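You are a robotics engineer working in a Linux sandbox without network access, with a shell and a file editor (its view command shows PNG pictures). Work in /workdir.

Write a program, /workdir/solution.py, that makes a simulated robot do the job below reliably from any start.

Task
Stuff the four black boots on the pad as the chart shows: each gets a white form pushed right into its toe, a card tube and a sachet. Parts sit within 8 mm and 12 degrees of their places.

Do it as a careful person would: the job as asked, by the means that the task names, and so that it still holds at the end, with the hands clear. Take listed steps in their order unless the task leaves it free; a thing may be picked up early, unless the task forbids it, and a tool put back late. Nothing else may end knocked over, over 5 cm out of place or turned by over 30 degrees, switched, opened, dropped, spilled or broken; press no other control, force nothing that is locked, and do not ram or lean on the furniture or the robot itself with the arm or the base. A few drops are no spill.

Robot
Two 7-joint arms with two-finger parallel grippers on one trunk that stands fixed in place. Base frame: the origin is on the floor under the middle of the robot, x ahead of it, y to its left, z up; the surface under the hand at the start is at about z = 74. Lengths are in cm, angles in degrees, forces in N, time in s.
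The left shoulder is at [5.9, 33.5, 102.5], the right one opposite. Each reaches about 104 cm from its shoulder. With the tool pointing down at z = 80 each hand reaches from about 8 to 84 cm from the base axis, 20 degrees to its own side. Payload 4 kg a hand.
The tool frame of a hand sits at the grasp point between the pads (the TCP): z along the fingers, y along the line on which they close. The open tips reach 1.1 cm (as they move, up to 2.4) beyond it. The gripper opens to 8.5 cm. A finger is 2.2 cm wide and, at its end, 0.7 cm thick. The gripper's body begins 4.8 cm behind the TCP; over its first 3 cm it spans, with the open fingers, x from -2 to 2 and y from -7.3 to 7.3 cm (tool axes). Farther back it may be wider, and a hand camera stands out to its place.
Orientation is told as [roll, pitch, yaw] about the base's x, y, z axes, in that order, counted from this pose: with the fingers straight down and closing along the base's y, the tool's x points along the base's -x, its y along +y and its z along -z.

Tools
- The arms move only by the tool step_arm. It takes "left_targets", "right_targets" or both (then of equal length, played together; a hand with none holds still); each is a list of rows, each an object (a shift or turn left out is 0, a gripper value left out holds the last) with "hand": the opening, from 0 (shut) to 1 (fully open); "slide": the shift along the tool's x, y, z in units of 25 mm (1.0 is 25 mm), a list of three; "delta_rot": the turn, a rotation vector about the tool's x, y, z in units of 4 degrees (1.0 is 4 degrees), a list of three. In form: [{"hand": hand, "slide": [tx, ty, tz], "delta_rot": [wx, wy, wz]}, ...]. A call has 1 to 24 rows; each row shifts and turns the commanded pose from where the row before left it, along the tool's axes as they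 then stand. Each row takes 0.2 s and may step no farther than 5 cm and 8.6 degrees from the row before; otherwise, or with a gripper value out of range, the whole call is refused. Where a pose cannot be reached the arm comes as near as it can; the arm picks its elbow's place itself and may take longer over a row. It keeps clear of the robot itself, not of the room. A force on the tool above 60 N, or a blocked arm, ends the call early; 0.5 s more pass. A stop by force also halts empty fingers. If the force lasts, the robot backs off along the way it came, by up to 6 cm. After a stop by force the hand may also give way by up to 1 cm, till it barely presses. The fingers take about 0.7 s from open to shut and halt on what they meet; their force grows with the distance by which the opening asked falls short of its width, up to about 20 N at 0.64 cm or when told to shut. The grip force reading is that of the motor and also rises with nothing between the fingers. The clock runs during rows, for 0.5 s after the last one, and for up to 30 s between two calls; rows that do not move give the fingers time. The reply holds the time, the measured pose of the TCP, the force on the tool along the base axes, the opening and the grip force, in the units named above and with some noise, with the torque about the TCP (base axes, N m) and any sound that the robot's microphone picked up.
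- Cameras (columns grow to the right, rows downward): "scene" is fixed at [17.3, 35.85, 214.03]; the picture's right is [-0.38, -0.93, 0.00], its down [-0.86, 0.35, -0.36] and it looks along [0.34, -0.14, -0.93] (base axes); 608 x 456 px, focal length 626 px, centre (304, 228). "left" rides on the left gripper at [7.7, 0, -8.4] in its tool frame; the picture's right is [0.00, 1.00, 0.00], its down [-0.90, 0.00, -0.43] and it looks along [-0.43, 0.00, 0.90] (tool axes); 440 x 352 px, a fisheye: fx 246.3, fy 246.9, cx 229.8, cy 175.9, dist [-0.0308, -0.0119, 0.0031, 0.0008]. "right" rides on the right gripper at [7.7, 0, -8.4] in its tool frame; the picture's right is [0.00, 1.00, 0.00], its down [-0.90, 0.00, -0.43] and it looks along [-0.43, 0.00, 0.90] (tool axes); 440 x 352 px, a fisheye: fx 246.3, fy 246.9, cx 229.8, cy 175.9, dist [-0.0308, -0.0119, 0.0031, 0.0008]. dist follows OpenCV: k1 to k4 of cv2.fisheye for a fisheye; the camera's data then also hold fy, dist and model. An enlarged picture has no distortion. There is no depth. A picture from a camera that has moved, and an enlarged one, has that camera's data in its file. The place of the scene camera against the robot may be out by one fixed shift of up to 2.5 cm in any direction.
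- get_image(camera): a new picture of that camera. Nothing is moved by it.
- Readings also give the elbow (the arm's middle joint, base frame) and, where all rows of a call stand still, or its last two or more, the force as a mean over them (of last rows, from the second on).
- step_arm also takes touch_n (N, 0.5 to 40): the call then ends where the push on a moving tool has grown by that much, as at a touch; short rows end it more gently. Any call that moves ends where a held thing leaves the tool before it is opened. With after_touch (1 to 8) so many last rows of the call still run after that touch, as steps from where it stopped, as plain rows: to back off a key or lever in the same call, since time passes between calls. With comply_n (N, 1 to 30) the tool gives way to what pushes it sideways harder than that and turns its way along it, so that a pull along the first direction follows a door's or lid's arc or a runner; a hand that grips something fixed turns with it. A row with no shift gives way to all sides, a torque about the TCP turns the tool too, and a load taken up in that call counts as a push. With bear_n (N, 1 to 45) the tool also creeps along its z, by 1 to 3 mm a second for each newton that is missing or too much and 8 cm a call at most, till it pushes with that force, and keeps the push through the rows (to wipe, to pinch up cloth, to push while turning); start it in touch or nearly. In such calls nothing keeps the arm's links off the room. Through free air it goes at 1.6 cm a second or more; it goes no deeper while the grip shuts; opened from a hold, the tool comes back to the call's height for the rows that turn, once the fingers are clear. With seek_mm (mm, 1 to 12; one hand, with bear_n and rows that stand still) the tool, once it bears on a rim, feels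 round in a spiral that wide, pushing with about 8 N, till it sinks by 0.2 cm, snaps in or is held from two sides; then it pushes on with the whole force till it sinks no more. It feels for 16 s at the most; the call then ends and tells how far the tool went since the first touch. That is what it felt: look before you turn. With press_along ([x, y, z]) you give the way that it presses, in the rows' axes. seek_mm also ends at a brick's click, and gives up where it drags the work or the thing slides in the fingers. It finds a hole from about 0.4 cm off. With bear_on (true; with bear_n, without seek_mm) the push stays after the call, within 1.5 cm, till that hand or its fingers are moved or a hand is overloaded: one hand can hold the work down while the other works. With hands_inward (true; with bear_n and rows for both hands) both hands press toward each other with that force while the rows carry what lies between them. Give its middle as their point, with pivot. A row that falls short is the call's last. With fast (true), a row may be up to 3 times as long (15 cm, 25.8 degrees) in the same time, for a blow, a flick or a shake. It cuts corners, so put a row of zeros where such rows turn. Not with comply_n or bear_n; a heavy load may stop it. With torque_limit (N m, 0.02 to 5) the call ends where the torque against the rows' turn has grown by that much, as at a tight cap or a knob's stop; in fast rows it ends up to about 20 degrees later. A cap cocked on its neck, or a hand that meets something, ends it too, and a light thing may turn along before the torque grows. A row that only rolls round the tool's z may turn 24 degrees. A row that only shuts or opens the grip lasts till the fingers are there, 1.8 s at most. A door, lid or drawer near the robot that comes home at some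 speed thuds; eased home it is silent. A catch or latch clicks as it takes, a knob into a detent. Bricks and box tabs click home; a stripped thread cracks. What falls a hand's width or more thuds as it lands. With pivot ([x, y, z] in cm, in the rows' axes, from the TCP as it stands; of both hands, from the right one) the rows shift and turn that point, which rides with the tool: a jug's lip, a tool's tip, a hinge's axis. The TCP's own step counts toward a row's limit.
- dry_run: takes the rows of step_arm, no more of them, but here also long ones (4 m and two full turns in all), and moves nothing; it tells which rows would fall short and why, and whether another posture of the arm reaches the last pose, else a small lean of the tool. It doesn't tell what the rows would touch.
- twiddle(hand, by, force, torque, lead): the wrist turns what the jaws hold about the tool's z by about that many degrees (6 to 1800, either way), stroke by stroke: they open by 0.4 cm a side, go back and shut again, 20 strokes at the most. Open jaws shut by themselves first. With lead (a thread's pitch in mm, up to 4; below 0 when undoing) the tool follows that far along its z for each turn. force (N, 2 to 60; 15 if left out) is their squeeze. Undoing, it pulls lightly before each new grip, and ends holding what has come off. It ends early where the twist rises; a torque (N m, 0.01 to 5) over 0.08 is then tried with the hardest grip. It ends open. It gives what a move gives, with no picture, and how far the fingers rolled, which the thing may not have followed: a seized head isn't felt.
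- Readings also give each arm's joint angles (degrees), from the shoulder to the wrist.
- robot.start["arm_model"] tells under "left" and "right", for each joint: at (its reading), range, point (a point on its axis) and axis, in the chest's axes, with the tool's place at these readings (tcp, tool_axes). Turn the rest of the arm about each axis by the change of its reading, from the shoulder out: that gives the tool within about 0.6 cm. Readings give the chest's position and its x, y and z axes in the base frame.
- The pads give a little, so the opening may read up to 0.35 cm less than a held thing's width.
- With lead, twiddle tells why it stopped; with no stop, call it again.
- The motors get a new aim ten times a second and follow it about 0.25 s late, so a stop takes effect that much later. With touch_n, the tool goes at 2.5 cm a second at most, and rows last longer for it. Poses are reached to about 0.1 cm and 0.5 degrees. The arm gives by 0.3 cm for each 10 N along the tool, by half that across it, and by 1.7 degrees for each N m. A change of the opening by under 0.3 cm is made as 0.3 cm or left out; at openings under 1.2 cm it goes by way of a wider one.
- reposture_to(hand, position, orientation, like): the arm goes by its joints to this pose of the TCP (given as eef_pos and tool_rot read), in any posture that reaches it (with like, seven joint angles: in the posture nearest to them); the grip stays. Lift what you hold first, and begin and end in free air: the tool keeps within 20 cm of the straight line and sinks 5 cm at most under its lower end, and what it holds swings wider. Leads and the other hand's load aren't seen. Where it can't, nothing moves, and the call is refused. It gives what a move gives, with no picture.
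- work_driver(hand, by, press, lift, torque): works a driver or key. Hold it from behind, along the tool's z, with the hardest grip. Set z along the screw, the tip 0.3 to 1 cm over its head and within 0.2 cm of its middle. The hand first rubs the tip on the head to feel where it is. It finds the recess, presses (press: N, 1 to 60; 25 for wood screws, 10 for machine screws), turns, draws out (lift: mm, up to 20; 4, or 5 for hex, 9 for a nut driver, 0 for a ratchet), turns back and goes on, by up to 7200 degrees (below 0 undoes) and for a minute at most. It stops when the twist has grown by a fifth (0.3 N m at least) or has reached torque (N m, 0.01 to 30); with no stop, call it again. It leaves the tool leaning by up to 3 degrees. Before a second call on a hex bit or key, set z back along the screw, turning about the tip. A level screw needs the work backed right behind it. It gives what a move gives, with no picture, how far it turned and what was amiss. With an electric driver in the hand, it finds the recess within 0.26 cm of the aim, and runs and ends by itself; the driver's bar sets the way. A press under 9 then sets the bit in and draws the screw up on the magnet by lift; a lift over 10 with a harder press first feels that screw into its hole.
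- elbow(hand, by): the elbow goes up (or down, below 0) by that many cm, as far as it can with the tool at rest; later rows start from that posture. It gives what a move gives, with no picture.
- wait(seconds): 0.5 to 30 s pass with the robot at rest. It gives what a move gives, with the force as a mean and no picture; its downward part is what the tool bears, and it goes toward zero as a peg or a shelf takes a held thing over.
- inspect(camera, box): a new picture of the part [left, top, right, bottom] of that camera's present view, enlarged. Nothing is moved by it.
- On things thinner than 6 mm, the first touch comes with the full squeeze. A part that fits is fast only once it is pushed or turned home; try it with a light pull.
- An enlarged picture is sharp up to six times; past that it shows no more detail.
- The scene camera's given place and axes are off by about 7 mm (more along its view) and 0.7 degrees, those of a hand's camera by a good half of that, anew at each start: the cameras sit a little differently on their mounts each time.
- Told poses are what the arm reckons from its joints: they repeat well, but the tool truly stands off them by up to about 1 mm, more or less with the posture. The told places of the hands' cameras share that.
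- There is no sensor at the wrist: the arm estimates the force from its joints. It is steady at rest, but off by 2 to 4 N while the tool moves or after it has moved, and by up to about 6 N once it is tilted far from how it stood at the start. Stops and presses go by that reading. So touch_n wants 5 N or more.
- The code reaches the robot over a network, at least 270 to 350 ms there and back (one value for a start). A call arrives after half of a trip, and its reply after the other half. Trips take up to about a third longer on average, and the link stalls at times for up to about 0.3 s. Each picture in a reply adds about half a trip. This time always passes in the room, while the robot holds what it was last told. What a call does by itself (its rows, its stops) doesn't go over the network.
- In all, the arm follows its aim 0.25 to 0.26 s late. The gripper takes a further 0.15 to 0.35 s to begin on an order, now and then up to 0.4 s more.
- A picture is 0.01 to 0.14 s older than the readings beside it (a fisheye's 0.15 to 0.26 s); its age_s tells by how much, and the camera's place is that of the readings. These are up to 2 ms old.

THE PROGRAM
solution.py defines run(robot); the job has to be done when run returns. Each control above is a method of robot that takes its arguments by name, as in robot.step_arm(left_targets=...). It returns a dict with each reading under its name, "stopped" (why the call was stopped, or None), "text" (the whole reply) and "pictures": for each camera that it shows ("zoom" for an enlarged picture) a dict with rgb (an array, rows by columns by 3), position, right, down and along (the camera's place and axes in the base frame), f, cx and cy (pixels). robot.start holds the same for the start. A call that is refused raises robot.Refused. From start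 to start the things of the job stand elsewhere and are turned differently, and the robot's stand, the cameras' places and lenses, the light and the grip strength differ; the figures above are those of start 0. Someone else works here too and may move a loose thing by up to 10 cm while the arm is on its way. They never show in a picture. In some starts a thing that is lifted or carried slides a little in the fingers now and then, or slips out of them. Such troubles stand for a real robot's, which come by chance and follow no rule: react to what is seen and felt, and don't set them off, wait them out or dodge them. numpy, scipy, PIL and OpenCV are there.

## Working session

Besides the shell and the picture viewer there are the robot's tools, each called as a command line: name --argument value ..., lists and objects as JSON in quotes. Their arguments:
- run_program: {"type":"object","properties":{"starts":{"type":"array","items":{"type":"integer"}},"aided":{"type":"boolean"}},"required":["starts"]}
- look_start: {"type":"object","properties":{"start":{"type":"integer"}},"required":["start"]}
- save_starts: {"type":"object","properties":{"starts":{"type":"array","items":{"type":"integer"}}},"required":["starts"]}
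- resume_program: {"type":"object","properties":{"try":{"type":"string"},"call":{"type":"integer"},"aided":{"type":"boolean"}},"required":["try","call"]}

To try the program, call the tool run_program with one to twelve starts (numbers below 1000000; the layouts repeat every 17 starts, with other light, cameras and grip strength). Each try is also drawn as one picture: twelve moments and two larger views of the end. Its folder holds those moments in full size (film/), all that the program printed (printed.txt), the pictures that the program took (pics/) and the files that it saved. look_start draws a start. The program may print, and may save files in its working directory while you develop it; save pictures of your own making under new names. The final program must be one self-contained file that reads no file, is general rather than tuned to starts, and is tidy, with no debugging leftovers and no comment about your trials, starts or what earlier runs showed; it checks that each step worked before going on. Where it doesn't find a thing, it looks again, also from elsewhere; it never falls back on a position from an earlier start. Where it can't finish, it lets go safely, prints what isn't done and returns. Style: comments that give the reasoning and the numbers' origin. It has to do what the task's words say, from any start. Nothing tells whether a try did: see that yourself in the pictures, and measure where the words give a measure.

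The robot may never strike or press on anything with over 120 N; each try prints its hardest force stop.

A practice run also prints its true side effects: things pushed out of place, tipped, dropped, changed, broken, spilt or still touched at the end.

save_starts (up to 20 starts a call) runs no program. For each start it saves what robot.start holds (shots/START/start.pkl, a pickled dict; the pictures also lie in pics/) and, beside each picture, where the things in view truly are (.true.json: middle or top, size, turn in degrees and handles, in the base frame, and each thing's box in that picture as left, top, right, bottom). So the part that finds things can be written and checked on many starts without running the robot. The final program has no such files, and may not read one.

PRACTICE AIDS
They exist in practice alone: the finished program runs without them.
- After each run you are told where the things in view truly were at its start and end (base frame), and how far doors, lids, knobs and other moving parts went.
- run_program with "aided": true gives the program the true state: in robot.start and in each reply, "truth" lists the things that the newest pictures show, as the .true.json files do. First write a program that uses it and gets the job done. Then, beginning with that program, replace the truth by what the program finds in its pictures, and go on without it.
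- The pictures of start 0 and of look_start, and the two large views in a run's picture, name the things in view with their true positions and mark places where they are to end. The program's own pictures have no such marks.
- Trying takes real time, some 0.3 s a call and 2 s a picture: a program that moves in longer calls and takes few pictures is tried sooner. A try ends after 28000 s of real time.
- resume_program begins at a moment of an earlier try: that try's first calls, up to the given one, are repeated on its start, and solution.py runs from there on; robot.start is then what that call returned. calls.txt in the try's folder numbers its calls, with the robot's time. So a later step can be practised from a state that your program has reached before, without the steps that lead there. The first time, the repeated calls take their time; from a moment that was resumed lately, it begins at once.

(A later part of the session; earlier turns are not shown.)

```bash
cd /workdir && cat src/h_job.py
```

```text
# ---------------------------------------------------------------- the job

def form_in(boot, x, z, pitch):
    """The form's pose with its rear lower corners at x, z in the boot's frame, nose down by pitch."""
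    return boot.pose @ shift(x, 0, z) @ spin(pitch * Y) @ shift(3.3, 0, -0.4)


# The way of a form down the shaft, for form_in: steep past the mouth, then flattening under the instep.
WAY_IN = [(-10, 104, 58), (-10, 98, 64), (-9.5, 96, 64), (-8.6, 94, 64), (-7.7, 92, 64), (-7.3, 90, 64), (-7.0, 88.6, 63),
          (-6.5, 86.9, 56), (-5.9, 85, 44), (-5, 83, 32), (-4.3, 82, 26)]
HOME = -4.55  # the tongue's edge is at -3.75 when the form's tip is hard against the toe; 8 mm less will do


def up(height, M):
    return shift(z=height) @ M


class Job:
    def __init__(self, robot):
        self.arms = self.left, self.right = Arm(robot, "left"), Arm(robot, "right")
        self.working = self.left
        self.views = {}  # each arm's first look round
        self.boots, self.loose, self.pad = [], [], None
        self.sought = None  # the loose thing that is being fetched

    # ------------------------------------------------------------ getting about

    def columns(self, but=None):
        """Everything that is known to stand on the table."""
        things = self.boots + [boot.tube for boot in self.boots if boot.tube] + self.loose
        # The chart leans back from 22 cm behind the pad's middle, 26 cm high.
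        chart = [] if self.pad is None else [(*put(self.pad, (24 + d, y, 0))[:2], 3, 80 + 1.73 * d)
                                             for y in range(-20, 21, 5) for d in (0, 4, 8, 12)]
        return np.vstack([thing.columns() for thing in things if thing is not but] + [np.reshape(chart, (-1, 4))])

    @staticmethod
    def merit(arm, poses, gap, room, margin):
        """Above 0 if the arm reaches the poses with the hand this far from the room's columns; at best 6."""
        slack = arm.slack(poses).min()
        if slack < -3:
            return slack - 50
        return min(slack, 6) + 10 * min(0, clearance(poses, hand_points(gap), room) - margin)

    def use(self, arm):
        """One arm works at a time; the other waits out at its own side."""
        if arm is not self.working:
            self.working.park()
        self.working = arm
        return arm

    def look_at(self, target, distance, arms=None):
        """A view from about that far above the target, or from as near to there as an arm gets."""
        def above(arm, more, tilt, turn):
            x, y, _ = target - arm.shoulder
            M = pointing(np.degrees(np.arctan2(y, x)) + turn, tilt)
            return arm, shift(*target + (distance + more) * Z - (M @ CAMERA)[:3, 3]) @ M

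        room = self.columns()
        arms = arms or sorted(self.arms, key=lambda arm: (norm(target - arm.shoulder) > 75, arm is not self.working))
        # With the tool tilted by 25.5 degrees the camera looks straight down.
        ways = (above(*way) for way in itertools.product(arms, (0, 4, 8), (25.5, 35, 45, 15), (0, 30, -30, 60, -60, 90, -90)))
        ways = itertools.islice(((arm, M) for arm, M in ways if self.merit(arm, [M], OPEN, room, 2.5) > 0), 3)
        for arm, M in itertools.chain(ways, [(arm, arm.within_reach(above(arm, 8, 40, 0)[1])) for arm in arms]):
            if way := self.use(arm).finds_way(M, OPEN):
                require(arm.follow(way, OPEN), "the arm was stopped")
                return arm.look()
        raise Trouble(f"no arm gets a view of {np.round(target)}")

    # ------------------------------------------------------------ finding things

    def survey(self, arm):
        """Six views of the arm's half of the table, turned all ways so that they also calibrate its camera."""
        self.use(arm)
        views = []
        for x, y, z, azimuth, tilt in ((48, 10, 112, -60, 15), (44, 16, 114, 0, 35), (48, 26, 112, 60, 20),
                                       (58, 14, 108, -120, 5), (46, -4, 110, 20, 40), (52, 0, 110, 100, 10)):
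            y = 22 + y if arm is self.left else -8 - y
            arm.travel(arm.within_reach(shift(x, y, z) @ pointing(azimuth * arm.outward, tilt)), OPEN)
            views.append(arm.look())
        arm.calibration = calibrate(views)
        for view in views:
            view.adjust(*arm.calibration)
        return views

    def take_stock(self):
        for arm in (self.right, self.left):
            self.views[arm] = self.views.get(arm) or self.survey(arm)
        left, right = self.views[self.left], self.views[self.right]
        more = (self.look_at(np.array([x, y, 91]), 25) for x, y in itertools.product((45, 60), (20, 0, 40)))
        while len(boots := spot(Boot, left + right, (57, 20), (28, 45))[:4]) < 4:
            left.append(next(more, None))
            require(left[-1], "the four boots were not found")
        self.boots = sorted(boots, key=lambda boot: -boot.pose[1, 3])
        x, y, _ = self.boots[0].pose[:3, 3] - self.boots[3].pose[:3, 3]
        self.pad = flat(*np.mean([boot.pose[:3, 3] for boot in self.boots], 0), np.degrees(np.arctan2(-x, y)))
        for boot in self.boots[::-1]:
            self.inspect(boot)
            boot.mark = boot.pose
        self.loose = spot(Tube, right, (65, -15), (40, 40))[:4] + spot(Rack, right, (48, -15), (25, 28))[:1]
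        left += [self.look_at(put(self.pad, (x, 38, 76)), 40, [self.left]) for x in (-12, 11)]
        self.loose += spot(Form, left, put(self.pad, (2, 38, 0)), (32, 22))[:4]
        return True

    def at_hand(self, kind):
        return [thing for thing in self.loose if type(thing) is kind]

    def known(self, kind):
        """The loose things of a kind; if none is known, the table is searched, first where that kind is laid out."""
        side = 1 if kind is Form else -1
        for x, y in ((-12, 40), (14, 40), (36, 40), (-16, 10), (-16, -16), (-12, -40), (14, -40)):
            if not self.at_hand(kind):
                self.rummage(put(self.pad, (x, side * y, 0)), kind)
        if not self.at_hand(kind):
            raise Lost(f"no {kind.__name__.lower()} was found")
        return self.at_hand(kind)

    def rummage(self, place, kind):
        """Look afresh, from three sides, for things of a kind within 16 cm of a place, however they lie."""
        views = [self.look_at(np.r_[place[:2] + aside, 78], 30) for aside in ((4, 0), (-9, 10), (-9, -10))]
        # The work of the next places along the table begins 57 cm from the pad's middle.
        found = [thing for thing in spot(kind, views, place, (16, 16), kind.fallen)
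                 if abs(put(inv(self.pad), thing.centre)[1]) < 57
                 and all(norm((thing.centre - boot.centre)[:2]) > 5 for boot in self.boots)]
        self.loose = found + [old for old in self.loose if type(old) is not kind
                              or all(norm(old.centre - new.centre) > kind.apart for new in found)]
        return found

    def inspect(self, boot, arms=None):
        """Look into a boot from straight above, and note where it stands."""
        for distance in (19, 25, 22):
            view = self.look_at(put(boot.pose, (-7.3, 0, 91)), distance, arms)
            if not boot.refit([view]):
                others = [other for other in self.boots if other is not boot]
                found = [new for new in spot(Boot, [view], boot.pose[:3, 3], (12, 12))
                         if all(norm(new.centre - other.centre) > 6 for other in others)]
                boot.pose = found[0].pose if found else boot.pose
            elif norm((view.eye - boot.centre)[:2]) < 2:
                boot.sharpen(view)
                return view
        raise Trouble("the boot was not seen from above")

    # ------------------------------------------------------------ taking and carrying

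    def plan(self, things, grips, goals, rise, margin):
        """The best arm, thing and grip to bring a thing to one of the goals (dislike, pose), and the tool's pose there.

        A thing's pose is changed to the equal one that suits the grip.
        """
        def best(arm, grip, gap, choices, room, margin):
            tools = [(dislike, M, M @ grip.pose) for dislike, M in choices]
            return max([(self.merit(arm, [T, up(rise, T)], gap, room, margin) - dislike, M)
                        for dislike, M, T in tools if T[2, 2] < -0.3], key=first, default=(-99, None))

        plans = []
        for arm, grip in itertools.product(self.arms, grips):
            placing, goal = best(arm, grip, grip.release, goals, self.columns(things[0]), 1)
            for thing in things if placing > -20 else ():
                taking, M = best(arm, grip, grip.opening, [(0, M) for M in thing.alike()], self.columns(thing), margin)
                # Those nearest to the robot and the boots go first: they are in the way of the others.
                liking = thing.centre[1] / 20 - thing.centre[0] / 60 - grip.dislike + 2 * (arm is self.working)
                plans.append((min(taking, 4) + min(placing, 5) + liking, min(taking, placing), arm, thing, M, grip, goal))
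        _, least, arm, thing, M, grip, goal = max(plans, key=first, default=(0, -99) + (None,) * 5)
        if least < -8:
            raise Lost(f"no arm gets at the {things[0].name}")
        thing.pose, thing.grip = M, grip
        return self.use(arm), thing, goal @ grip.pose

    def approach(self, arm, thing, stations, landmark=None):
        """Close in on a thing, with a look from each station (given from the grasp's pose), since it may be moved."""
        self.sought, landmark = thing, landmark or thing
        for station in stations:
            goal, before = thing.pose @ thing.grip.pose, landmark.pose
            if station is stations[0]:
                require(arm.travel(station(goal), thing.grip.opening, [goal, up(8, goal)]), "the arm was stopped")
            else:
                require(arm.move(station(goal), step=2), "the arm was stopped")
            if not landmark.refit([arm.look()], 1.2 if station is stations[0] else 0.5):
                self.loose = [other for other in self.loose if other not in (thing, landmark)]
                raise Trouble(f"the {landmark.name} is not where it was")
            if landmark is not thing:
                thing.pose = landmark.pose @ inv(before) @ thing.pose

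    def take(self, arm, thing, lift):
        grip = thing.grip
        self.loose = [other for other in self.loose if other is not thing]
        require(arm.move(thing.pose @ grip.pose, step=0.6, touch_n=8), "the hand met something")
        arm.grip(grip.squeeze)
        require(grip.widths[0] < arm.gap < grip.widths[1], f"the {thing.name} is not between the fingers")
        arm.load, thing.in_hand, thing.taken_at = thing, inv(grip.pose), arm.aim
        self.carry(arm, arm.move(up(lift, arm.aim), step=1.5))

    @staticmethod
    def carry(arm, arrived):
        """Check a move made with a load."""
        thing = arm.load
        if arm.gap < thing.grip.widths[0] or "left the tool" in (arm.stopped or ""):
            arm.load = None
            thing.pose = blend(thing.pose, arm.pose @ thing.in_hand, 0.7)  # the arm stops a little after the fall
            raise Trouble(f"the {thing.name} slipped out")
        require(arrived, "the arm was stopped")

    def check_hold(self, arm, boot, spread, noise):
        """Things slide in the plane of the pads: see how the load lies now, and that the boot is still there."""
        thing, view = arm.load, arm.look()
        expected = arm.pose @ thing.in_hand
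        M, thing.score = fit(thing.shape, [view], expected, spread, arm.pose @ shift(z=1.2))
        require(thing.score > 0.3, f"the {thing.name} lies askew in the fingers")
        if norm(put(M, thing.hull) - put(expected, thing.hull)).max() > noise:
            thing.in_hand = inv(arm.pose) @ M
        # The load hides most of the mouth, so only a shift of the boot can be told, not a turn.
        B, score = fit(boot.shape, [view.behind(put(M, thing.hull))], boot.pose, (0.5, 0.5, 0, 0, 0, 0), boot.pose)
        self.seen = score, B[:2, 3] - boot.pose[:2, 3]
        require(score > 0.35 and norm(B[:3, 3] - boot.pose[:3, 3]) < 0.8, "the boot is not where it was")

    def recover(self):
        """After a trouble: put back what is still held, draw away, and see how things lie now."""
        arm, thing = self.working, self.sought
        if arm.load:
            back = arm.load.taken_at
            if norm(back[:2, 3] - arm.aim[:2, 3]) < 3 or arm.travel(up(6, back)):
                arm.move(back, step=0.5, touch_n=6)
            arm.let_go()
        elif arm.gap < 7:
            arm.grip(arm.gap + 1.2)
        arm.move(arm.aim @ shift(z=-3), up(3, arm.aim @ shift(z=-3)), step=1.5)
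        if thing:
            if type(thing) is Sachet and not self.at_hand(Rack):
                self.rummage(thing.centre, Rack)
            self.rummage(thing.centre, type(thing))

    def on_mark(self, boot):
        """Whether the boot is on its mark; if not, it is put back."""
        off = inv(boot.mark) @ boot.pose
        if norm(off[:2, 3]) < 0.55 and abs(heading(off)) < 6:
            return True
        # By the front of its mouth a boot hangs about level, and the inner finger passes a tube.
        grips = [pinch(shift(-0.8, 0, 91) @ pointing(azimuth, tilt), 3.4) for tilt in (0, 15, 30) for azimuth in (90, -90)]
        arm, boot.grip = max(itertools.product(self.arms, grips), key=lambda choice: self.merit(
            choice[0], [up(z, M @ choice[1].pose) for M in (boot.pose, boot.mark) for z in (0, 6)], 3.4, self.columns(boot), 1))
        goal = boot.mark @ boot.grip.pose
        require(self.use(arm).travel(up(5, boot.pose @ boot.grip.pose), 3.4, [goal]), "the arm was stopped")
        self.take(arm, boot, 0.3)
        self.carry(arm, arm.move(up(0.3, goal), goal, step=0.2, angle=1))
        arm.let_go()
        arm.move(up(5, goal), step=1)
        boot.pose = boot.mark
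        return False

    # ------------------------------------------------------------ steps 1 and 2: the form

    def form_step(self, boot):
        view = self.inspect(boot, [self.left])
        if not self.on_mark(boot):
            return False
        x = boot.tongue(view)
        if x is None:
            self.bring_form(boot)
        elif x < HOME:
            self.push_form(boot, x)
        return x is not None and x >= HOME

    def bring_form(self, boot):
        arm, way = self.left, [form_in(boot, *station) for station in WAY_IN]

        def merit(form, grip):
            M = form.pose @ grip.pose
            poses = [M @ shift(z=-back) for back in (0, 3, 6, 10)] + [up(4, M), up(11, M)]
            inside = arm.slack([F @ grip.pose for F in way[1:]]).min()
            return min(self.merit(arm, poses, 2.6, self.columns(form), 1.5), inside, 4) - grip.dislike - form.centre[0] / 50

        forms = self.known(Form)
        choices = [(merit(form, grip), form, grip) for form in forms if form.upright for grip in TONGUE_GRIPS]
        best, form, grip = max(choices, key=first, default=(-99, forms[0], None))
        if best < -12:
            return self.right_form(form)
        form.grip = grip
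        self.approach(self.use(arm), form, [lambda M: M @ shift(z=-10), lambda M: M @ shift(z=-4)])
        self.take(arm, form, 6)
        self.carry(arm, arm.travel(arm.within_reach(way[0] @ grip.pose), then=[F @ grip.pose for F in way[1:]]))
        self.check_hold(arm, boot, (0.15, 0, 0, 0, 5, 0), 0)
        way = [F @ inv(form.in_hand) for F in way]
        self.carry(arm, arm.move(way[1], step=1.5))
        arm.move(*way[2:], step=0.5, angle=3, touch_n=8)
        self.carry(arm, put(arm.pose, form.in_hand[:3, 3])[2] < 84)  # from here on it slides down by itself
        arm.let_go()
        arm.move(arm.aim @ shift(z=-3), up(3, arm.aim @ shift(z=-6)), step=0.8)

    def right_form(self, form):
        """Take a form that has fallen over, or lies awkwardly, by its rear edge and set it on its feet, nose first."""
        room, takes = self.columns(form), []
        for arm, grip in itertools.product(self.arms, WALL_GRIPS):
            poses = [form.pose @ grip.pose @ shift(z=-back) for back in (0, 3, 7)]
            takes.append((self.merit(arm, poses + [up(12, poses[0])], grip.opening, room, 0.8) - grip.dislike, arm, grip))
        places = [self.pad @ shift(x, y, TABLE) for x in range(-10, 15, 4) for y in range(32, 49, 4)]
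        places.sort(key=lambda M: -min(5, clearance([up(5, M)], np.vstack([FORM[:, ::5, :] * (1, 1, 0)]).reshape(-1, 3), room + (0, 0, 0, 99))))
        # With its tip on the table it falls back on its feet from up to 67 degrees.
        goals = [(pitch / 8, M @ shift(7.9, 0, 0.8) @ spin(yaw * Z) @ spin(pitch * Y) @ shift(-7.9, 0, -0.5))
                 for M in places[:4] for yaw in (0, -20, 20) for pitch in (10, 20, 30, 40, 50)]
        plans = []
        for taking, arm, grip in sorted(takes, key=first)[-16:]:
            for dislike, M in goals:
                poses = [M @ grip.pose, up(8, M @ grip.pose), M @ grip.pose @ shift(z=-5)]
                placing = self.merit(arm, poses, 3.2, room, 1.5)
                plans.append((min(taking, 3) + min(placing, 3) - dislike, min(taking, placing), arm, grip, M))
        _, least, arm, form.grip, M = max(plans, key=first)
        if least < -8:
            raise Lost("no arm gets at the form")
        self.approach(self.use(arm), form, [lambda M: M @ shift(z=-7)])
        self.take(arm, form, 8)
        goal = M @ form.grip.pose
        self.carry(arm, arm.travel(up(5, goal), then=[goal]))
        arm.move(goal, step=0.5, touch_n=7)
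        arm.let_go(3.2)
        arm.move(arm.aim @ shift(z=-5), step=1)
        form.pose = M
        self.rummage(form.centre, Form)

    def push_form(self, boot, x):
        """The shut fingers go down behind the tongue and push it forward, leaning so as to clear the mouth."""
        arm = self.working
        start = max(x - 1.5, -10.9)
        lean = max(-21, 5.3 * (start + 6.3))
        way = [(start + 0.3, 95, 0.6 * lean), (start, 91, lean), (start, tongue_height(x) - 0.9, lean)]
        way += [(a, np.interp(a, (-10.5, -6.5, -4.9), (86.8, 85.5, 85.3)), min(9, 5.3 * (a + 6.2)))
                for a in np.linspace(start + 0.8, -4.85, 5)]
        way += [(-5.3, 85.8, 5), (-6, 95, 3)]
        way = max(([boot.pose @ shift(x, 0, z) @ spin(-lean * Y) @ spin(roll * Z) @ DOWN @ shift(z=-2.4) for x, z, lean in way]
                   for roll in (90, -90)), key=lambda poses: arm.slack(poses).min())
        require(arm.travel(way[0], 0, way[1:]), "the arm was stopped")
        arm.move(*way[1:3], step=0.6, touch_n=7)
        if put(arm.pose, 2.4 * Z)[2] < tongue_height(x) + 0.3:
            arm.move(*way[3:-2], step=0.4, angle=3)
            arm.move(way[-2], step=1)
        arm.move(way[-1], step=1)

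    # ------------------------------------------------------------ step 3: the tube

    def tube_step(self, boot):
        there = boot.see_tube(self.inspect(boot))
        if not self.on_mark(boot):
            return False
        if not there:
            self.bring_tube(boot)
        elif norm((boot.tube.pose - boot.pose @ HEEL)[:2, 3]) > 0.5:
            self.shift_tube(boot)
        else:
            return True

    @staticmethod
    def heel_goals(boot):
        return [(0, boot.pose @ HEEL @ spin(yaw * Z)) for yaw in YAWS]

    def bring_tube(self, boot):
        arm, tube, place = self.plan(self.known(Tube), TUBE_GRIPS, self.heel_goals(boot), 12, 0.8)
        self.approach(arm, tube, [lambda M: up(5, M)])
        self.take(arm, tube, 4)
        aside = shift(*-6 * unit(place[:3, 0] * (1, 1, 0)))  # lets the camera see the boot's mouth past the tube
        self.carry(arm, arm.travel(arm.within_reach(aside @ up(19, place)), then=[up(19, place), place]))
        self.check_hold(arm, boot, (0.4, 0.15, 0.4, 0, 4, 0), 0.6)
        self.stand_tube(arm, boot, [19 * Z, 15 * Z])

    def shift_tube(self, boot, detour=0 * Z):
        """Lift the tube just off the insole and stand it on its place, by way of a detour."""
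        tube = boot.tube
        arm, _, place = self.plan([tube], TUBE_GRIPS, self.heel_goals(boot), 5, 0.8)
        require(arm.travel(up(4, tube.pose @ tube.grip.pose), 7.5, [tube.pose @ tube.grip.pose]), "the arm was stopped")
        self.take(arm, tube, 0.25)
        self.stand_tube(arm, boot, [0.25 * Z + detour * k for k in (0, 0.3, 0.6, 0.8, 1, 1, 1, 1, 1, 1, 0.7, 0.4, 0)])

    def stand_tube(self, arm, boot, by_way_of):
        """Put the held tube on the heel, after the given offsets from there."""
        held, goal = arm.aim @ arm.load.in_hand, boot.pose @ HEEL
        square = spin(np.degrees(np.cross(held[:3, 2], goal[:3, 2])))
        place = shift(*goal[:3, 3]) @ square @ shift(*-held[:3, 3]) @ arm.aim
        self.carry(arm, arm.move(*[shift(*offset) @ place for offset in by_way_of], step=1.5))
        arm.move(up(0.05, place), step=0.5, touch_n=7)
        self.carry(arm, arm.pose[2, 3] < place[2, 3] + 1.2)  # it may have slid down in the fingers by this much
        arm.let_go()
        arm.move(up(4, arm.aim), step=1.2)

    # ------------------------------------------------------------ step 4: the sachet

    def sachet_step(self, boot):
        if not self.tube_step(boot):
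            return False
        aside = boot.sachet_aside(self.working.zoom(put(boot.tube.pose, 4.5 * Z)))
        if aside is None:
            self.bring_sachet(boot)
        elif norm(aside) > 0.7 and boot.nudges < 2:  # it leans on the wall by 10 degrees or more: the wall tips it back
            boot.nudges += 1
            self.shift_tube(boot, -0.7 * unit(aside))
        else:
            return True

    def bring_sachet(self, boot):
        if not self.at_hand(Sachet):
            rack = self.sought = self.known(Rack)[0]
            view = self.look_at(rack.centre, 26, [self.right])
            if not rack.refit([view]):
                self.loose.remove(rack)
                raise Trouble("the rack is not where it was")
            self.loose += rack.sachets(view)
        # With its width along the boot, the slope of the insole does not tip it over.
        top = put(boot.tube.pose, TUBE_LONG * Z)
        goals = [(abs((yaw + 90) % 180 - 90) / 20, flat(*top - 2.5 * Z, heading(boot.pose) + yaw)) for yaw in YAWS]
        arm, sachet, drop = self.plan(self.known(Sachet), SACHET_GRIPS, goals, 7, 0.1)
        racks = [rack for rack in self.at_hand(Rack) if norm(rack.centre - sachet.centre) < 9]
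        self.approach(arm, sachet, [lambda M: up(6, M)], *racks[:1])  # a sachet in a slot shows only its edge
        self.take(arm, sachet, 6)
        self.carry(arm, arm.travel(up(5, drop), then=[drop]))
        view = arm.look().behind(put(arm.pose @ sachet.in_hand, sachet.hull))
        require(boot.see_tube(view), "the tube is not where it was")
        drop = shift(*(put(boot.tube.pose, TUBE_LONG * Z) - top) * (1, 1, 0)) @ drop
        self.carry(arm, arm.move(up(4.5, drop), step=1))
        self.carry(arm, arm.move(drop, step=0.4, touch_n=6))
        arm.let_go()
        arm.move(up(5, drop), step=1.5)

    # ------------------------------------------------------------ the whole

    def persist(self, step, *boot):
        """A step looks, and acts on what it sees. It is repeated until the look shows that it is done."""
        troubles = 0
        for _ in range(14):
            self.sought = None
            try:
                if step(*boot):
                    return True
            except Trouble as trouble:
                print(f"Trouble: {trouble}.")
                troubles += 1
                with contextlib.suppress(Trouble):
                    self.recover()
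                if troubles == 5 or isinstance(trouble, Lost):
                    break
        return False

    def run(self):
        undone = []
        if not self.persist(self.take_stock):
            undone.append("all of it: the boots were not found")
        boots = [] if undone else list(self.boots)
        # The sachets come twice: the second round is a last look at each boot, its tube and its sachet.
        for name, step, order in (("form", self.form_step, 1), ("tube", self.tube_step, 1),
                                  ("sachet", self.sachet_step, -1), ("last check", self.sachet_step, 1)):
            for boot in boots[::order]:
                if not self.persist(step, boot):
                    undone.append(f"boot {self.boots.index(boot) + 1} from the left, from the {name} on")
                    boots.remove(boot)
        with contextlib.suppress(Trouble):
            self.working.park()
        print("Not done: " + "; ".join(undone) + "." if undone else "Done: each boot has its form, tube and sachet.")


def run(robot):
    Job(robot).run()
```

```bash
cd /workdir && cat rec.py stub.py build.sh vis.py
```

```text
"""dev only: wraps the robot, keeps every picture with its truth and readings, logs to log.txt"""
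import pickle, numpy as np, traceback, time, sys
class Rec:
    def __init__(s,robot):
        s._r=robot; s.start=robot.start; s.Refused=robot.Refused; s.log=[]; s.n=0; s.tag=''; s.last=robot.start; s.truth=robot.start.get('truth'); s.f=open('log.txt','w')
    def say(s,*a): print(f'[{s.n}]',*a,file=s.f,flush=True)
    def __getattr__(s,name):
        f=getattr(s._r,name)
        def call(**kw):
            s.n+=1
            try: r=f(**kw)
            except s.Refused as e: s.say(f'{name} REFUSED {e}'); raise
            fr=sys._getframe(1); names=[]
            while fr:
                if fr.f_code.co_filename.endswith('final.py') and fr.f_code.co_name not in ('look','run','look_at','<listcomp>','move','travel','finds_way','follow','persist'): names.append(fr.f_code.co_name)
                fr=fr.f_back
            tag='.'.join(names[::-1][-2:]) or s.tag
            if name=='reposture_to': s.say('reposture', s.last[kw['hand']+'_joint angles'],r[kw['hand']+'_joint angles'])
            if 'left_eef_pos' in r: s.last=r
            if r.get('stopped'): s.say(f'{tag} stopped: {r["stopped"][:90]}')
            if name=='dry_run' and 'short' in r['text']: s.say(f'{tag} dry: {r["text"][:160]}')
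            if 'text' in r and name!='dry_run':
                extra=[l for l in r['text'].split('\n') if 'times; it has' not in l and not l.startswith(('t:','head pan','left_','right_','chest','left joints','right joints','taken','every row','stopped'))]
                if extra: s.say(f'{tag} said: {extra}')
            e=dict(n=s.n,name=name,tag=tag,kw={k:v for k,v in kw.items() if 'targets' not in k},read={k:v for k,v in s.last.items() if k not in('pictures','text','truth','arm_model')},truth=r.get('truth') if r.get('pictures') else None,pics=r.get('pictures'))
            if e['truth']: s.truth=e['truth']
            s.log.append(e); return r
        return call
    def dump(s,**kw): pickle.dump(dict(start=s.start,log=s.log,**kw),open('rec.pkl','wb'))
def drive(robot,fn=None):
    import final as F
    np.set_printoptions(suppress=True,precision=2,linewidth=200)
    r=Rec(robot); t=time.process_time()
    def both(*a): print(f'[{r.n}]',*a); r.say('PRINT',*a)
    F.print=both
    def near(thing):
        name={'boot':'black boot','rack':'none'}.get(thing.name,thing.name); c=F.put(thing.pose,{'boot':(0,0,84),'form':(0,0,4.9)}.get(thing.name,thing.middle))
        T=[x for x in r.truth or [] if name in x['name']]
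        if not T: return ''
        x=min(T,key=lambda x:F.norm(c-x['centre'])); return f"err {(c-x['centre'])[:2]} yaw {x['yaw']} tilt {x['tilt']}"
    def wrap(cls,name,after):
        f=getattr(cls,name)
        def g(self,*a,**k):
            out=f(self,*a,**k); after(self,out,*a); return out
        setattr(cls,name,g)
    wrap(F.Thing,'refit',lambda s,o,*a: sys._getframe(2).f_code.co_name not in('spot','inspect') and r.say('refit',s.name,f'{s.score:.2f}',s.centre,round(F.heading(s.pose),1),near(s)))
    wrap(F.Boot,'sharpen',lambda s,o,*a: r.say('boot',f'{s.score:.2f}',s.centre,round(F.heading(s.pose),1),near(s)))
    wrap(F.Boot,'tongue',lambda s,o,*a: r.say('tongue',o and round(o,2),round(s.step)))
    wrap(F.Boot,'see_tube',lambda b,o,v: r.say('tube_in',f'{b.tube_score:.2f}',o and (F.inv(b.pose@F.HEEL)@b.tube.pose)[:3,3],o and near(b.tube)))
    wrap(F.Boot,'sachet_aside',lambda b,o,v: r.say('sachet_in',round(b.bar),o))
    wrap(F.Job,'shift_tube',lambda s,o,b,*a: r.say('SHIFTED',*a))
    wrap(F.Job,'on_mark',lambda s,o,b: o or r.say('PUTBACK'))
    wrap(F.Job,'check_hold',lambda s,o,arm,*a: r.say('hold',f'{arm.load.score:.2f}',F.put(arm.load.in_hand,arm.load.middle),'gap',arm.gap,near(type(arm.load)(arm.pose@arm.load.in_hand)),'boot',s.seen))
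    wrap(F.Job,'take',lambda s,o,arm,th,*a: r.say('took',th.name,arm.side,'gap',arm.gap,'tilt',round(np.degrees(np.arccos(-arm.pose[2,2])))))
    wrap(F.Job,'rummage',lambda s,o,*a: r.say('rummage',a[0],*[f'{x.name}{x.centre.round(1)}{x.score:.2f}{x.pose[2,:3]}' for x in o]))
    wrap(F.Job,'take_stock',lambda s,o: r.say('stock',*[f'{x.name}{x.centre[:2].round()}{x.score:.2f}' for x in s.boots+s.loose]))
    job=F.Job(r)
    try: fn(job,r) if fn else job.run()
    except Exception: print(traceback.format_exc()[-900:])
    finally:
        try: judge(r,F)
        except Exception: r.say(traceback.format_exc()[-600:])
        r.dump(cal={a.side:a.calibration for a in job.arms}); print('cpu',round(time.process_time()-t),'calls',r.n,'t',r.last['t'])

def judge(r,F):
    T=r.get_image(camera='scene').get('truth')
    if not T: return
    B0=[t for t in r.start['truth'] if 'black boot' in t['name']]
    for b,b0 in zip([t for t in T if 'black boot' in t['name']],B0):
        B=F.flat(*b['centre'][:2],0,b['yaw']); out=f"JUDGE boot {F.norm(np.subtract(b['centre'],b0['centre'])):.1f} {b['yaw']-b0['yaw']:.0f}"
        for name,at in (('form',(3.9,0,81.4)),('tube',(-8,0,85.85)),('sachet',(-8,0,80.4))):
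            c=[(F.put(F.inv(B),t['centre'])-at,t) for t in T if name in t['name']]; d,t=min(c,key=lambda x:F.norm(x[0]))
            out+=f" | {name} "+(f"{d.round(1)} t{t['tilt']}" if F.norm(d)<6 else '-')
        r.say(out)
import sys; sys.path.insert(0,'/workdir')
from rec import drive
def run(robot): drive(robot)
#!/bin/sh
cd /workdir; cat src/[a-z]_*.py > final.py
from final import *
import ds,pickle,os
np.set_printoptions(suppress=True,precision=2,linewidth=170)
RUNS=['12','13.1','13.2','13.3','13.4','14.19','14.5','14.6','14.7','14.8','14.9']
def mk(p,seat=()):
    v=View(p,p['read'][p['side']+'_finger_gap'],*seat); v.p=p; return v
def six(M): return np.r_[M[:3,3],turn_of(M)]
def mounts(R,fresh=False):
    f=R['dir']+'/mounts.pkl'
    if os.path.exists(f) and not fresh: return pickle.load(open(f,'rb'))
    out={}
    for side in ('left','right'):
        V=[mk(p) for p in ds.pics(R,'survey'+side)]; out[side]=calibrate(V)
    pickle.dump(out,open(f,'wb')); return out
def views(run,*tags):
    R=ds.load(run); m=mounts(R); return [mk(p,m[p['side']]) for t in tags for p in ds.pics(R,t) if p['side']!='scene']
def truth(p,name,near=None):
    c=[t for t in p['truth'] if name in t['name']]
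    return c if near is None else min(c,key=lambda t:norm(np.subtract(t['centre'][:len(near)],near)))
def draw(v,pts=(),sc=2,g=0.7,col=((255,0,0),(0,255,0),(0,128,255),(255,255,0)),box=None,rgb=None):
    im=(255*((v.rgb if rgb is None else rgb)/255.)**g).astype(np.uint8); o=np.zeros(2)
    if box is not None:
        x0,y0,x1,y1=[int(a) for a in box]; x0=max(x0,0);y0=max(y0,0); im=im[y0:y1,x0:x1]; o=np.array([x0,y0])
    im=cv2.resize(im,None,fx=sc,fy=sc,interpolation=cv2.INTER_CUBIC)
    for P,c in zip(pts,col):
        if len(P)==0: continue
        for q in (v.project(P) if P.shape[-1]==3 else P).reshape(-1,2): cv2.circle(im,tuple(((q-o+.5)*sc*4-2).round().astype(int).tolist()),4,c,-1,cv2.LINE_AA,2)
    return im
def around(v,P,size):
    c=v.project(np.asarray(P,float)); x0=int(np.clip(c[0]-size/2,0,440-size)); y0=int(np.clip(c[1]-size/2,0,352-size)); return x0,y0,x0+size,y0+size
def nviews(run,tag=None,ns=None):
    R=ds.load(run); return [mk(p,R['cal'][p['side']]) for p in ds.pics(R,None,ns) if p['key'] in ('left','right') and (tag is None or tag in p['tag'])]
```

```bash
cd /workdir && ./build.sh && cp stub.py solution.py && python -c "import final" && cat ds.py
```

```text
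import pickle,cv2,numpy as np,glob,sys
def load(run):
    """run: '13' or '13.2' (run 13, start 2)"""
    run,_,st=str(run).partition('.')
    d=sorted(glob.glob(f'/workdir/runs/{int(run):03d}_start{st or "*"}'))[0]; R=pickle.load(open(d+'/rec.pkl','rb')); R['dir']=d; return R
def pics(R,tag=None,ns=None):
    out=[]
    for e in R['log']:
        if e['pics'] and (tag is None or e['tag'].startswith(tag)) and (ns is None or e['n'] in ns):
            for k,p in e['pics'].items(): out.append(dict(p,n=e['n'],tag=e['tag'],truth=e['truth'],read=e['read'],side=e['kw'].get('camera'),key=k))
    return out
def sheet(ims,labels,out='v/a.png',cols=4,sc=1.0,g=0.7):
    L=[]
    for im,l in zip(ims,labels):
        im=(255*(im/255.)**g).astype(np.uint8)
        if sc!=1: im=cv2.resize(im,None,fx=sc,fy=sc,interpolation=cv2.INTER_CUBIC if sc>1 else cv2.INTER_AREA)
        im=np.ascontiguousarray(im[...,::-1]); cv2.putText(im,l,(3,14),0,0.5,(0,255,255),1); L.append(im)
    H=max(i.shape[0] for i in L);W=max(i.shape[1] for i in L); M=np.zeros(((len(L)+cols-1)//cols*H,cols*W,3),np.uint8)
    for k,i in enumerate(L): M[k//cols*H:k//cols*H+i.shape[0],k%cols*W:k%cols*W+i.shape[1]]=i
    cv2.imwrite('/workdir/'+out,M)
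if __name__=='__main__':
    P=[]; a=sys.argv[2]
    for run in sys.argv[1].split(','):
        R=load(run)
        if a[0].isdigit():
            ns=set()
            for part in a.split(','):
                lo,_,hi=part.partition('-'); ns|=set(range(int(lo),int(hi or lo)+1))
            Q=pics(R,ns=ns)
        else:
            Q=[]
            for t in a.split(','):
                t,_,k=t.partition(':'); q=pics(R,t); Q+=q[int(k):][:1] if k else q
        P+=[dict(p,run=run) for p in Q]
    sheet([p['rgb'] for p in P],[f"{p['run']} {p['n']} {p['tag']}" for p in P],cols=int(sys.argv[3]) if len(sys.argv)>3 else 4,sc=float(sys.argv[4]) if len(sys.argv)>4 else 0.9,g=float(sys.argv[5]) if len(sys.argv)>5 else 0.7)
```

run_program --starts '[22,25,30,31]' --aided true

```text
start 22: the program ran to its end; ended at 617 s after 310 calls; force stops 0; side effects: none; picture: runs/019_start22/film.png
truly, at the start (base frame, cm): marked boot pad middle [57.2, 11.8, 74.2], turned -92.0 degrees; left black boot middle [57.8, 30.0, 84.2], turned -2.0 degrees; right black boot middle [57.4, 18.8, 84.2], turned -2.0 degrees; left black boot middle [56.9, 4.8, 84.2], turned -2.0 degrees; right black boot middle [56.5, -6.3, 84.2], turned -2.0 degrees; white shoe form middle [46.9, 43.0, 78.9], turned 3.0 degrees; card tube middle [80.6, -16.3, 82.0], turned -4.0 degrees; silica gel sachet middle [50.1, -19.1, 77.1], turned -90.0 degrees; white shoe form middle [46.2, 57.1, 78.9], turned 3.0 degrees; card tube middle [61.9, -38.5, 82.0], turned 13.0 degrees; silica gel sachet middle [50.2, -26.3, 77.1], turned -90.0 degrees; white shoe form middle [66.2, 44.3, 78.9], turned 0.0 degrees; card tube middle [82.4, -28.1, 82.0], turned -163.0 degrees; silica gel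 sachet middle [55.1, -19.0, 77.1], turned -90.0 degrees; white shoe form middle [67.5, 55.0, 78.9], turned -3.0 degrees; card tube middle [64.0, -23.1, 82.0], turned -104.0 degrees
truly, at the end (base frame, cm): marked boot pad middle [57.2, 11.8, 74.2], turned -92.0 degrees; left black boot middle [57.8, 30.0, 84.2], turned -2.0 degrees; right black boot middle [57.4, 18.9, 84.2], turned -2.0 degrees; left black boot middle [56.9, 4.8, 84.2], turned -2.0 degrees; right black boot middle [56.6, -6.1, 84.2], turned -4.0 degrees; white shoe form middle [60.4, -6.5, 81.4], turned -3.0 degrees; card tube middle [49.4, 19.0, 85.7], turned 13.0 degrees; silica gel sachet middle [50.1, -19.1, 77.1], turned -90.0 degrees; white shoe form middle [61.6, 29.9, 81.4], turned -3.0 degrees; card tube middle [49.2, 5.3, 85.7], turned 13.0 degrees; silica gel sachet middle [50.2, -26.3, 77.1], turned -90.0 degrees; white shoe form middle [61.2, 18.6, 81.4], turned -1.0 degrees; card tube middle [48.6, -5.7, 85.7], turned 164.0 degrees; silica gel sachet middle [55.1, -19.0, 77.1], turned -90.0 degrees; white shoe form middle [60.7, 5.0, 81.4], turned -3.0 degrees; card tube middle [49.7, 30.5, 85.7], turned -107.0 degrees
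[309] Done: each boot has its form, tube and sachet.
cpu 52 calls 310 t 616.8

start 25: the program ran to its end; ended at 881 s after 450 calls; force stops 0; side effects: none; picture: runs/019_start25/film.png
truly, at the start (base frame, cm): marked boot pad middle [57.2, 21.5, 74.2], turned -90.0 degrees; left black boot middle [57.1, 39.7, 84.2], turned 0.0 degrees; right black boot middle [57.1, 28.5, 84.2], turned 0.0 degrees; left black boot middle [57.1, 14.5, 84.2], turned 0.0 degrees; right black boot middle [57.1, 3.3, 84.2], turned 0.0 degrees; white shoe form middle [45.7, 51.8, 78.9], turned -1.0 degrees; card tube middle [60.9, -11.5, 82.0], turned -163.0 degrees; silica gel sachet middle [42.1, -15.9, 77.1], turned -85.0 degrees; white shoe form middle [45.5, 63.5, 78.9], turned -16.0 degrees; card tube middle [60.2, -24.5, 82.0], turned -81.0 degrees; silica gel sachet middle [42.7, -23.1, 77.1], turned -85.0 degrees; white shoe form middle [67.6, 53.9, 78.9], turned 2.0 degrees; card tube middle [85.5, -3.2, 82.0], turned -133.0 degrees; silica gel sachet middle [47.1, -15.5, 77.1], turned -85.0 degrees; white shoe form middle [64.0, 64.3, 78.9], turned -4.0 degrees; card tube middle [78.4, -19.4, 82.0], turned -69.0 degrees
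truly, at the end (base frame, cm): marked boot pad middle [57.2, 21.5, 74.2], turned -90.0 degrees; left black boot middle [57.1, 39.6, 84.2], turned 0.0 degrees; right black boot middle [57.1, 28.5, 84.2], turned 0.0 degrees; left black boot middle [57.1, 14.5, 84.2], turned 0.0 degrees; right black boot middle [57.2, 3.3, 84.2], turned 0.0 degrees; white shoe form middle [61.0, 28.3, 81.4], turned 1.0 degrees; card tube middle [49.2, 39.7, 85.7], turned -135.0 degrees; white shoe form middle [61.0, 39.8, 81.4], turned -1.0 degrees; card tube middle [49.0, 28.5, 85.7], turned -95.0 degrees; silica gel sachet middle [42.7, -23.1, 77.1], turned -85.0 degrees; white shoe form middle [61.0, 14.5, 81.4], turned -1.0 degrees; card tube middle [85.5, -3.2, 82.0], turned -133.0 degrees; silica gel sachet middle [47.1, -15.5, 77.1], turned -85.0 degrees; white shoe form middle [60.9, 3.4, 81.4], turned 1.0 degrees; card tube middle [49.2, 3.3, 85.7], turned -100.0 degrees; silica gel sachet middle [47.7, -22.6, 77.1], turned -85.0 degrees
[246] Trouble: the right arm finds no way to [ 42.  15. 113.].
[275] Trouble: the right arm finds no way to [ 42.  15. 113.].
[304] Trouble: the right arm finds no way to [ 42.  15. 113.].
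[333] Trouble: the right arm finds no way to [ 42.  15. 113.].
[362] Trouble: the right arm finds no way to [ 42.  15. 113.].
[449] Not done: boot 3 from the left, from the tube on.
cpu 65 calls 450 t 880.8

start 30: the program ran to its end; ended at 698 s after 364 calls; force stops 0; side effects: none; picture: runs/019_start30/film.png
truly, at the start (base frame, cm): marked boot pad middle [62.7, 20.4, 74.2], turned -96.0 degrees; left black boot middle [64.3, 38.5, 84.2], turned -6.0 degrees; right black boot middle [63.3, 27.4, 84.2], turned -6.0 degrees; left black boot middle [61.9, 13.4, 84.2], turned -6.0 degrees; right black boot middle [60.9, 2.3, 84.2], turned -6.0 degrees; white shoe form middle [50.9, 52.6, 78.9], turned 2.0 degrees; card tube middle [64.7, -13.0, 82.0], turned 173.0 degrees; silica gel sachet middle [48.4, -13.1, 77.1], turned -85.0 degrees; white shoe form middle [50.4, 61.8, 78.9], turned -2.0 degrees; card tube middle [61.6, -32.4, 82.0], turned -7.0 degrees; silica gel sachet middle [49.0, -20.3, 77.1], turned -85.0 degrees; white shoe form middle [71.7, 53.3, 78.9], turned -8.0 degrees; card tube middle [83.6, -12.7, 82.0], turned -150.0 degrees; silica gel sachet middle [53.4, -12.7, 77.1], turned -85.0 degrees; white shoe form middle [68.9, 68.4, 78.9], turned 33.0 degrees; card tube middle [78.8, -26.7, 82.0], turned 1.0 degrees
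truly, at the end (base frame, cm): marked boot pad middle [62.7, 20.4, 74.2], turned -96.0 degrees; left black boot middle [64.4, 38.5, 84.2], turned -6.0 degrees; right black boot middle [63.3, 27.3, 84.2], turned -5.0 degrees; left black boot middle [61.9, 13.4, 84.2], turned -6.0 degrees; right black boot middle [60.9, 2.3, 84.2], turned -6.0 degrees; card tube middle [56.6, 39.4, 85.7], turned 152.0 degrees; card tube middle [55.3, 27.9, 85.7], turned -13.0 degrees; white shoe form middle [64.8, 1.9, 81.4], turned -5.0 degrees; card tube middle [52.8, 2.9, 85.7], turned 174.0 degrees; white shoe form middle [65.8, 13.0, 81.4], turned -5.0 degrees; card tube middle [54.1, 14.2, 85.7], turned 26.0 degrees; silica gel sachet middle [54.0, -19.8, 77.1], turned -85.0 degrees; link plate middle [50.2, 81.6, 77.2], turned 0.0 degrees; left sole middle [62.5, -55.9, 76.7], turned 0.0 degrees
[363] Done: each boot has its form, tube and sachet.
cpu 52 calls 364 t 697.1

start 31: the program ran to its end; ended at 630 s after 307 calls; force stops 0; side effects: none; picture: runs/019_start31/film.png
truly, at the start (base frame, cm): marked boot pad middle [48.7, 27.0, 74.2], turned -90.0 degrees; left black boot middle [48.6, 45.2, 84.2], turned 0.0 degrees; right black boot middle [48.6, 34.0, 84.2], turned 0.0 degrees; left black boot middle [48.7, 20.0, 84.2], turned 0.0 degrees; right black boot middle [48.7, 8.8, 84.2], turned 0.0 degrees; white shoe form middle [35.7, 57.8, 78.9], turned 0.0 degrees; card tube middle [51.5, -6.6, 82.0], turned -69.0 degrees; silica gel sachet middle [34.6, -4.1, 77.1], turned -95.0 degrees; white shoe form middle [35.9, 72.5, 78.9], turned 1.0 degrees; card tube middle [48.0, -21.9, 82.0], turned -1.0 degrees; silica gel sachet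 middle [34.0, -11.3, 77.1], turned -95.0 degrees; white shoe form middle [56.3, 58.3, 78.9], turned -4.0 degrees; card tube middle [78.4, 1.9, 82.0], turned 159.0 degrees; silica gel sachet middle [39.6, -4.5, 77.1], turned -95.0 degrees; white shoe form middle [62.2, 70.6, 78.9], turned 9.0 degrees; card tube middle [65.3, -4.3, 82.0], turned -170.0 degrees
truly, at the end (base frame, cm): marked boot pad middle [48.8, 27.0, 74.2], turned -90.0 degrees; left black boot middle [48.6, 45.2, 84.2], turned 0.0 degrees; right black boot middle [48.6, 34.0, 84.2], turned 0.0 degrees; left black boot middle [48.7, 20.0, 84.2], turned 0.0 degrees; right black boot middle [48.7, 8.8, 84.2], turned 0.0 degrees; card tube middle [40.7, 45.3, 85.7], turned -70.0 degrees; silica gel sachet middle [34.6, -4.1, 77.1], turned -95.0 degrees; card tube middle [40.7, 20.0, 85.7], turned 15.0 degrees; silica gel sachet middle [34.0, -11.3, 77.1], turned -95.0 degrees; white shoe form middle [52.5, 20.1, 81.4], turned -1.0 degrees; card tube middle [40.7, 8.6, 85.7], turned 84.0 degrees; silica gel sachet middle [39.6, -4.5, 77.1], turned -95.0 degrees; white shoe form middle [52.6, 8.9, 81.4], turned 1.0 degrees; card tube middle [40.5, 34.0, 85.7], turned -158.0 degrees; silica gel sachet middle [39.0, -11.7, 77.1], turned -95.0 degrees; left sole middle [47.4, -50.9, 76.7], turned 0.0 degrees
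[306] Done: each boot has its form, tube and sachet.
cpu 51 calls 307 t 629.2
```

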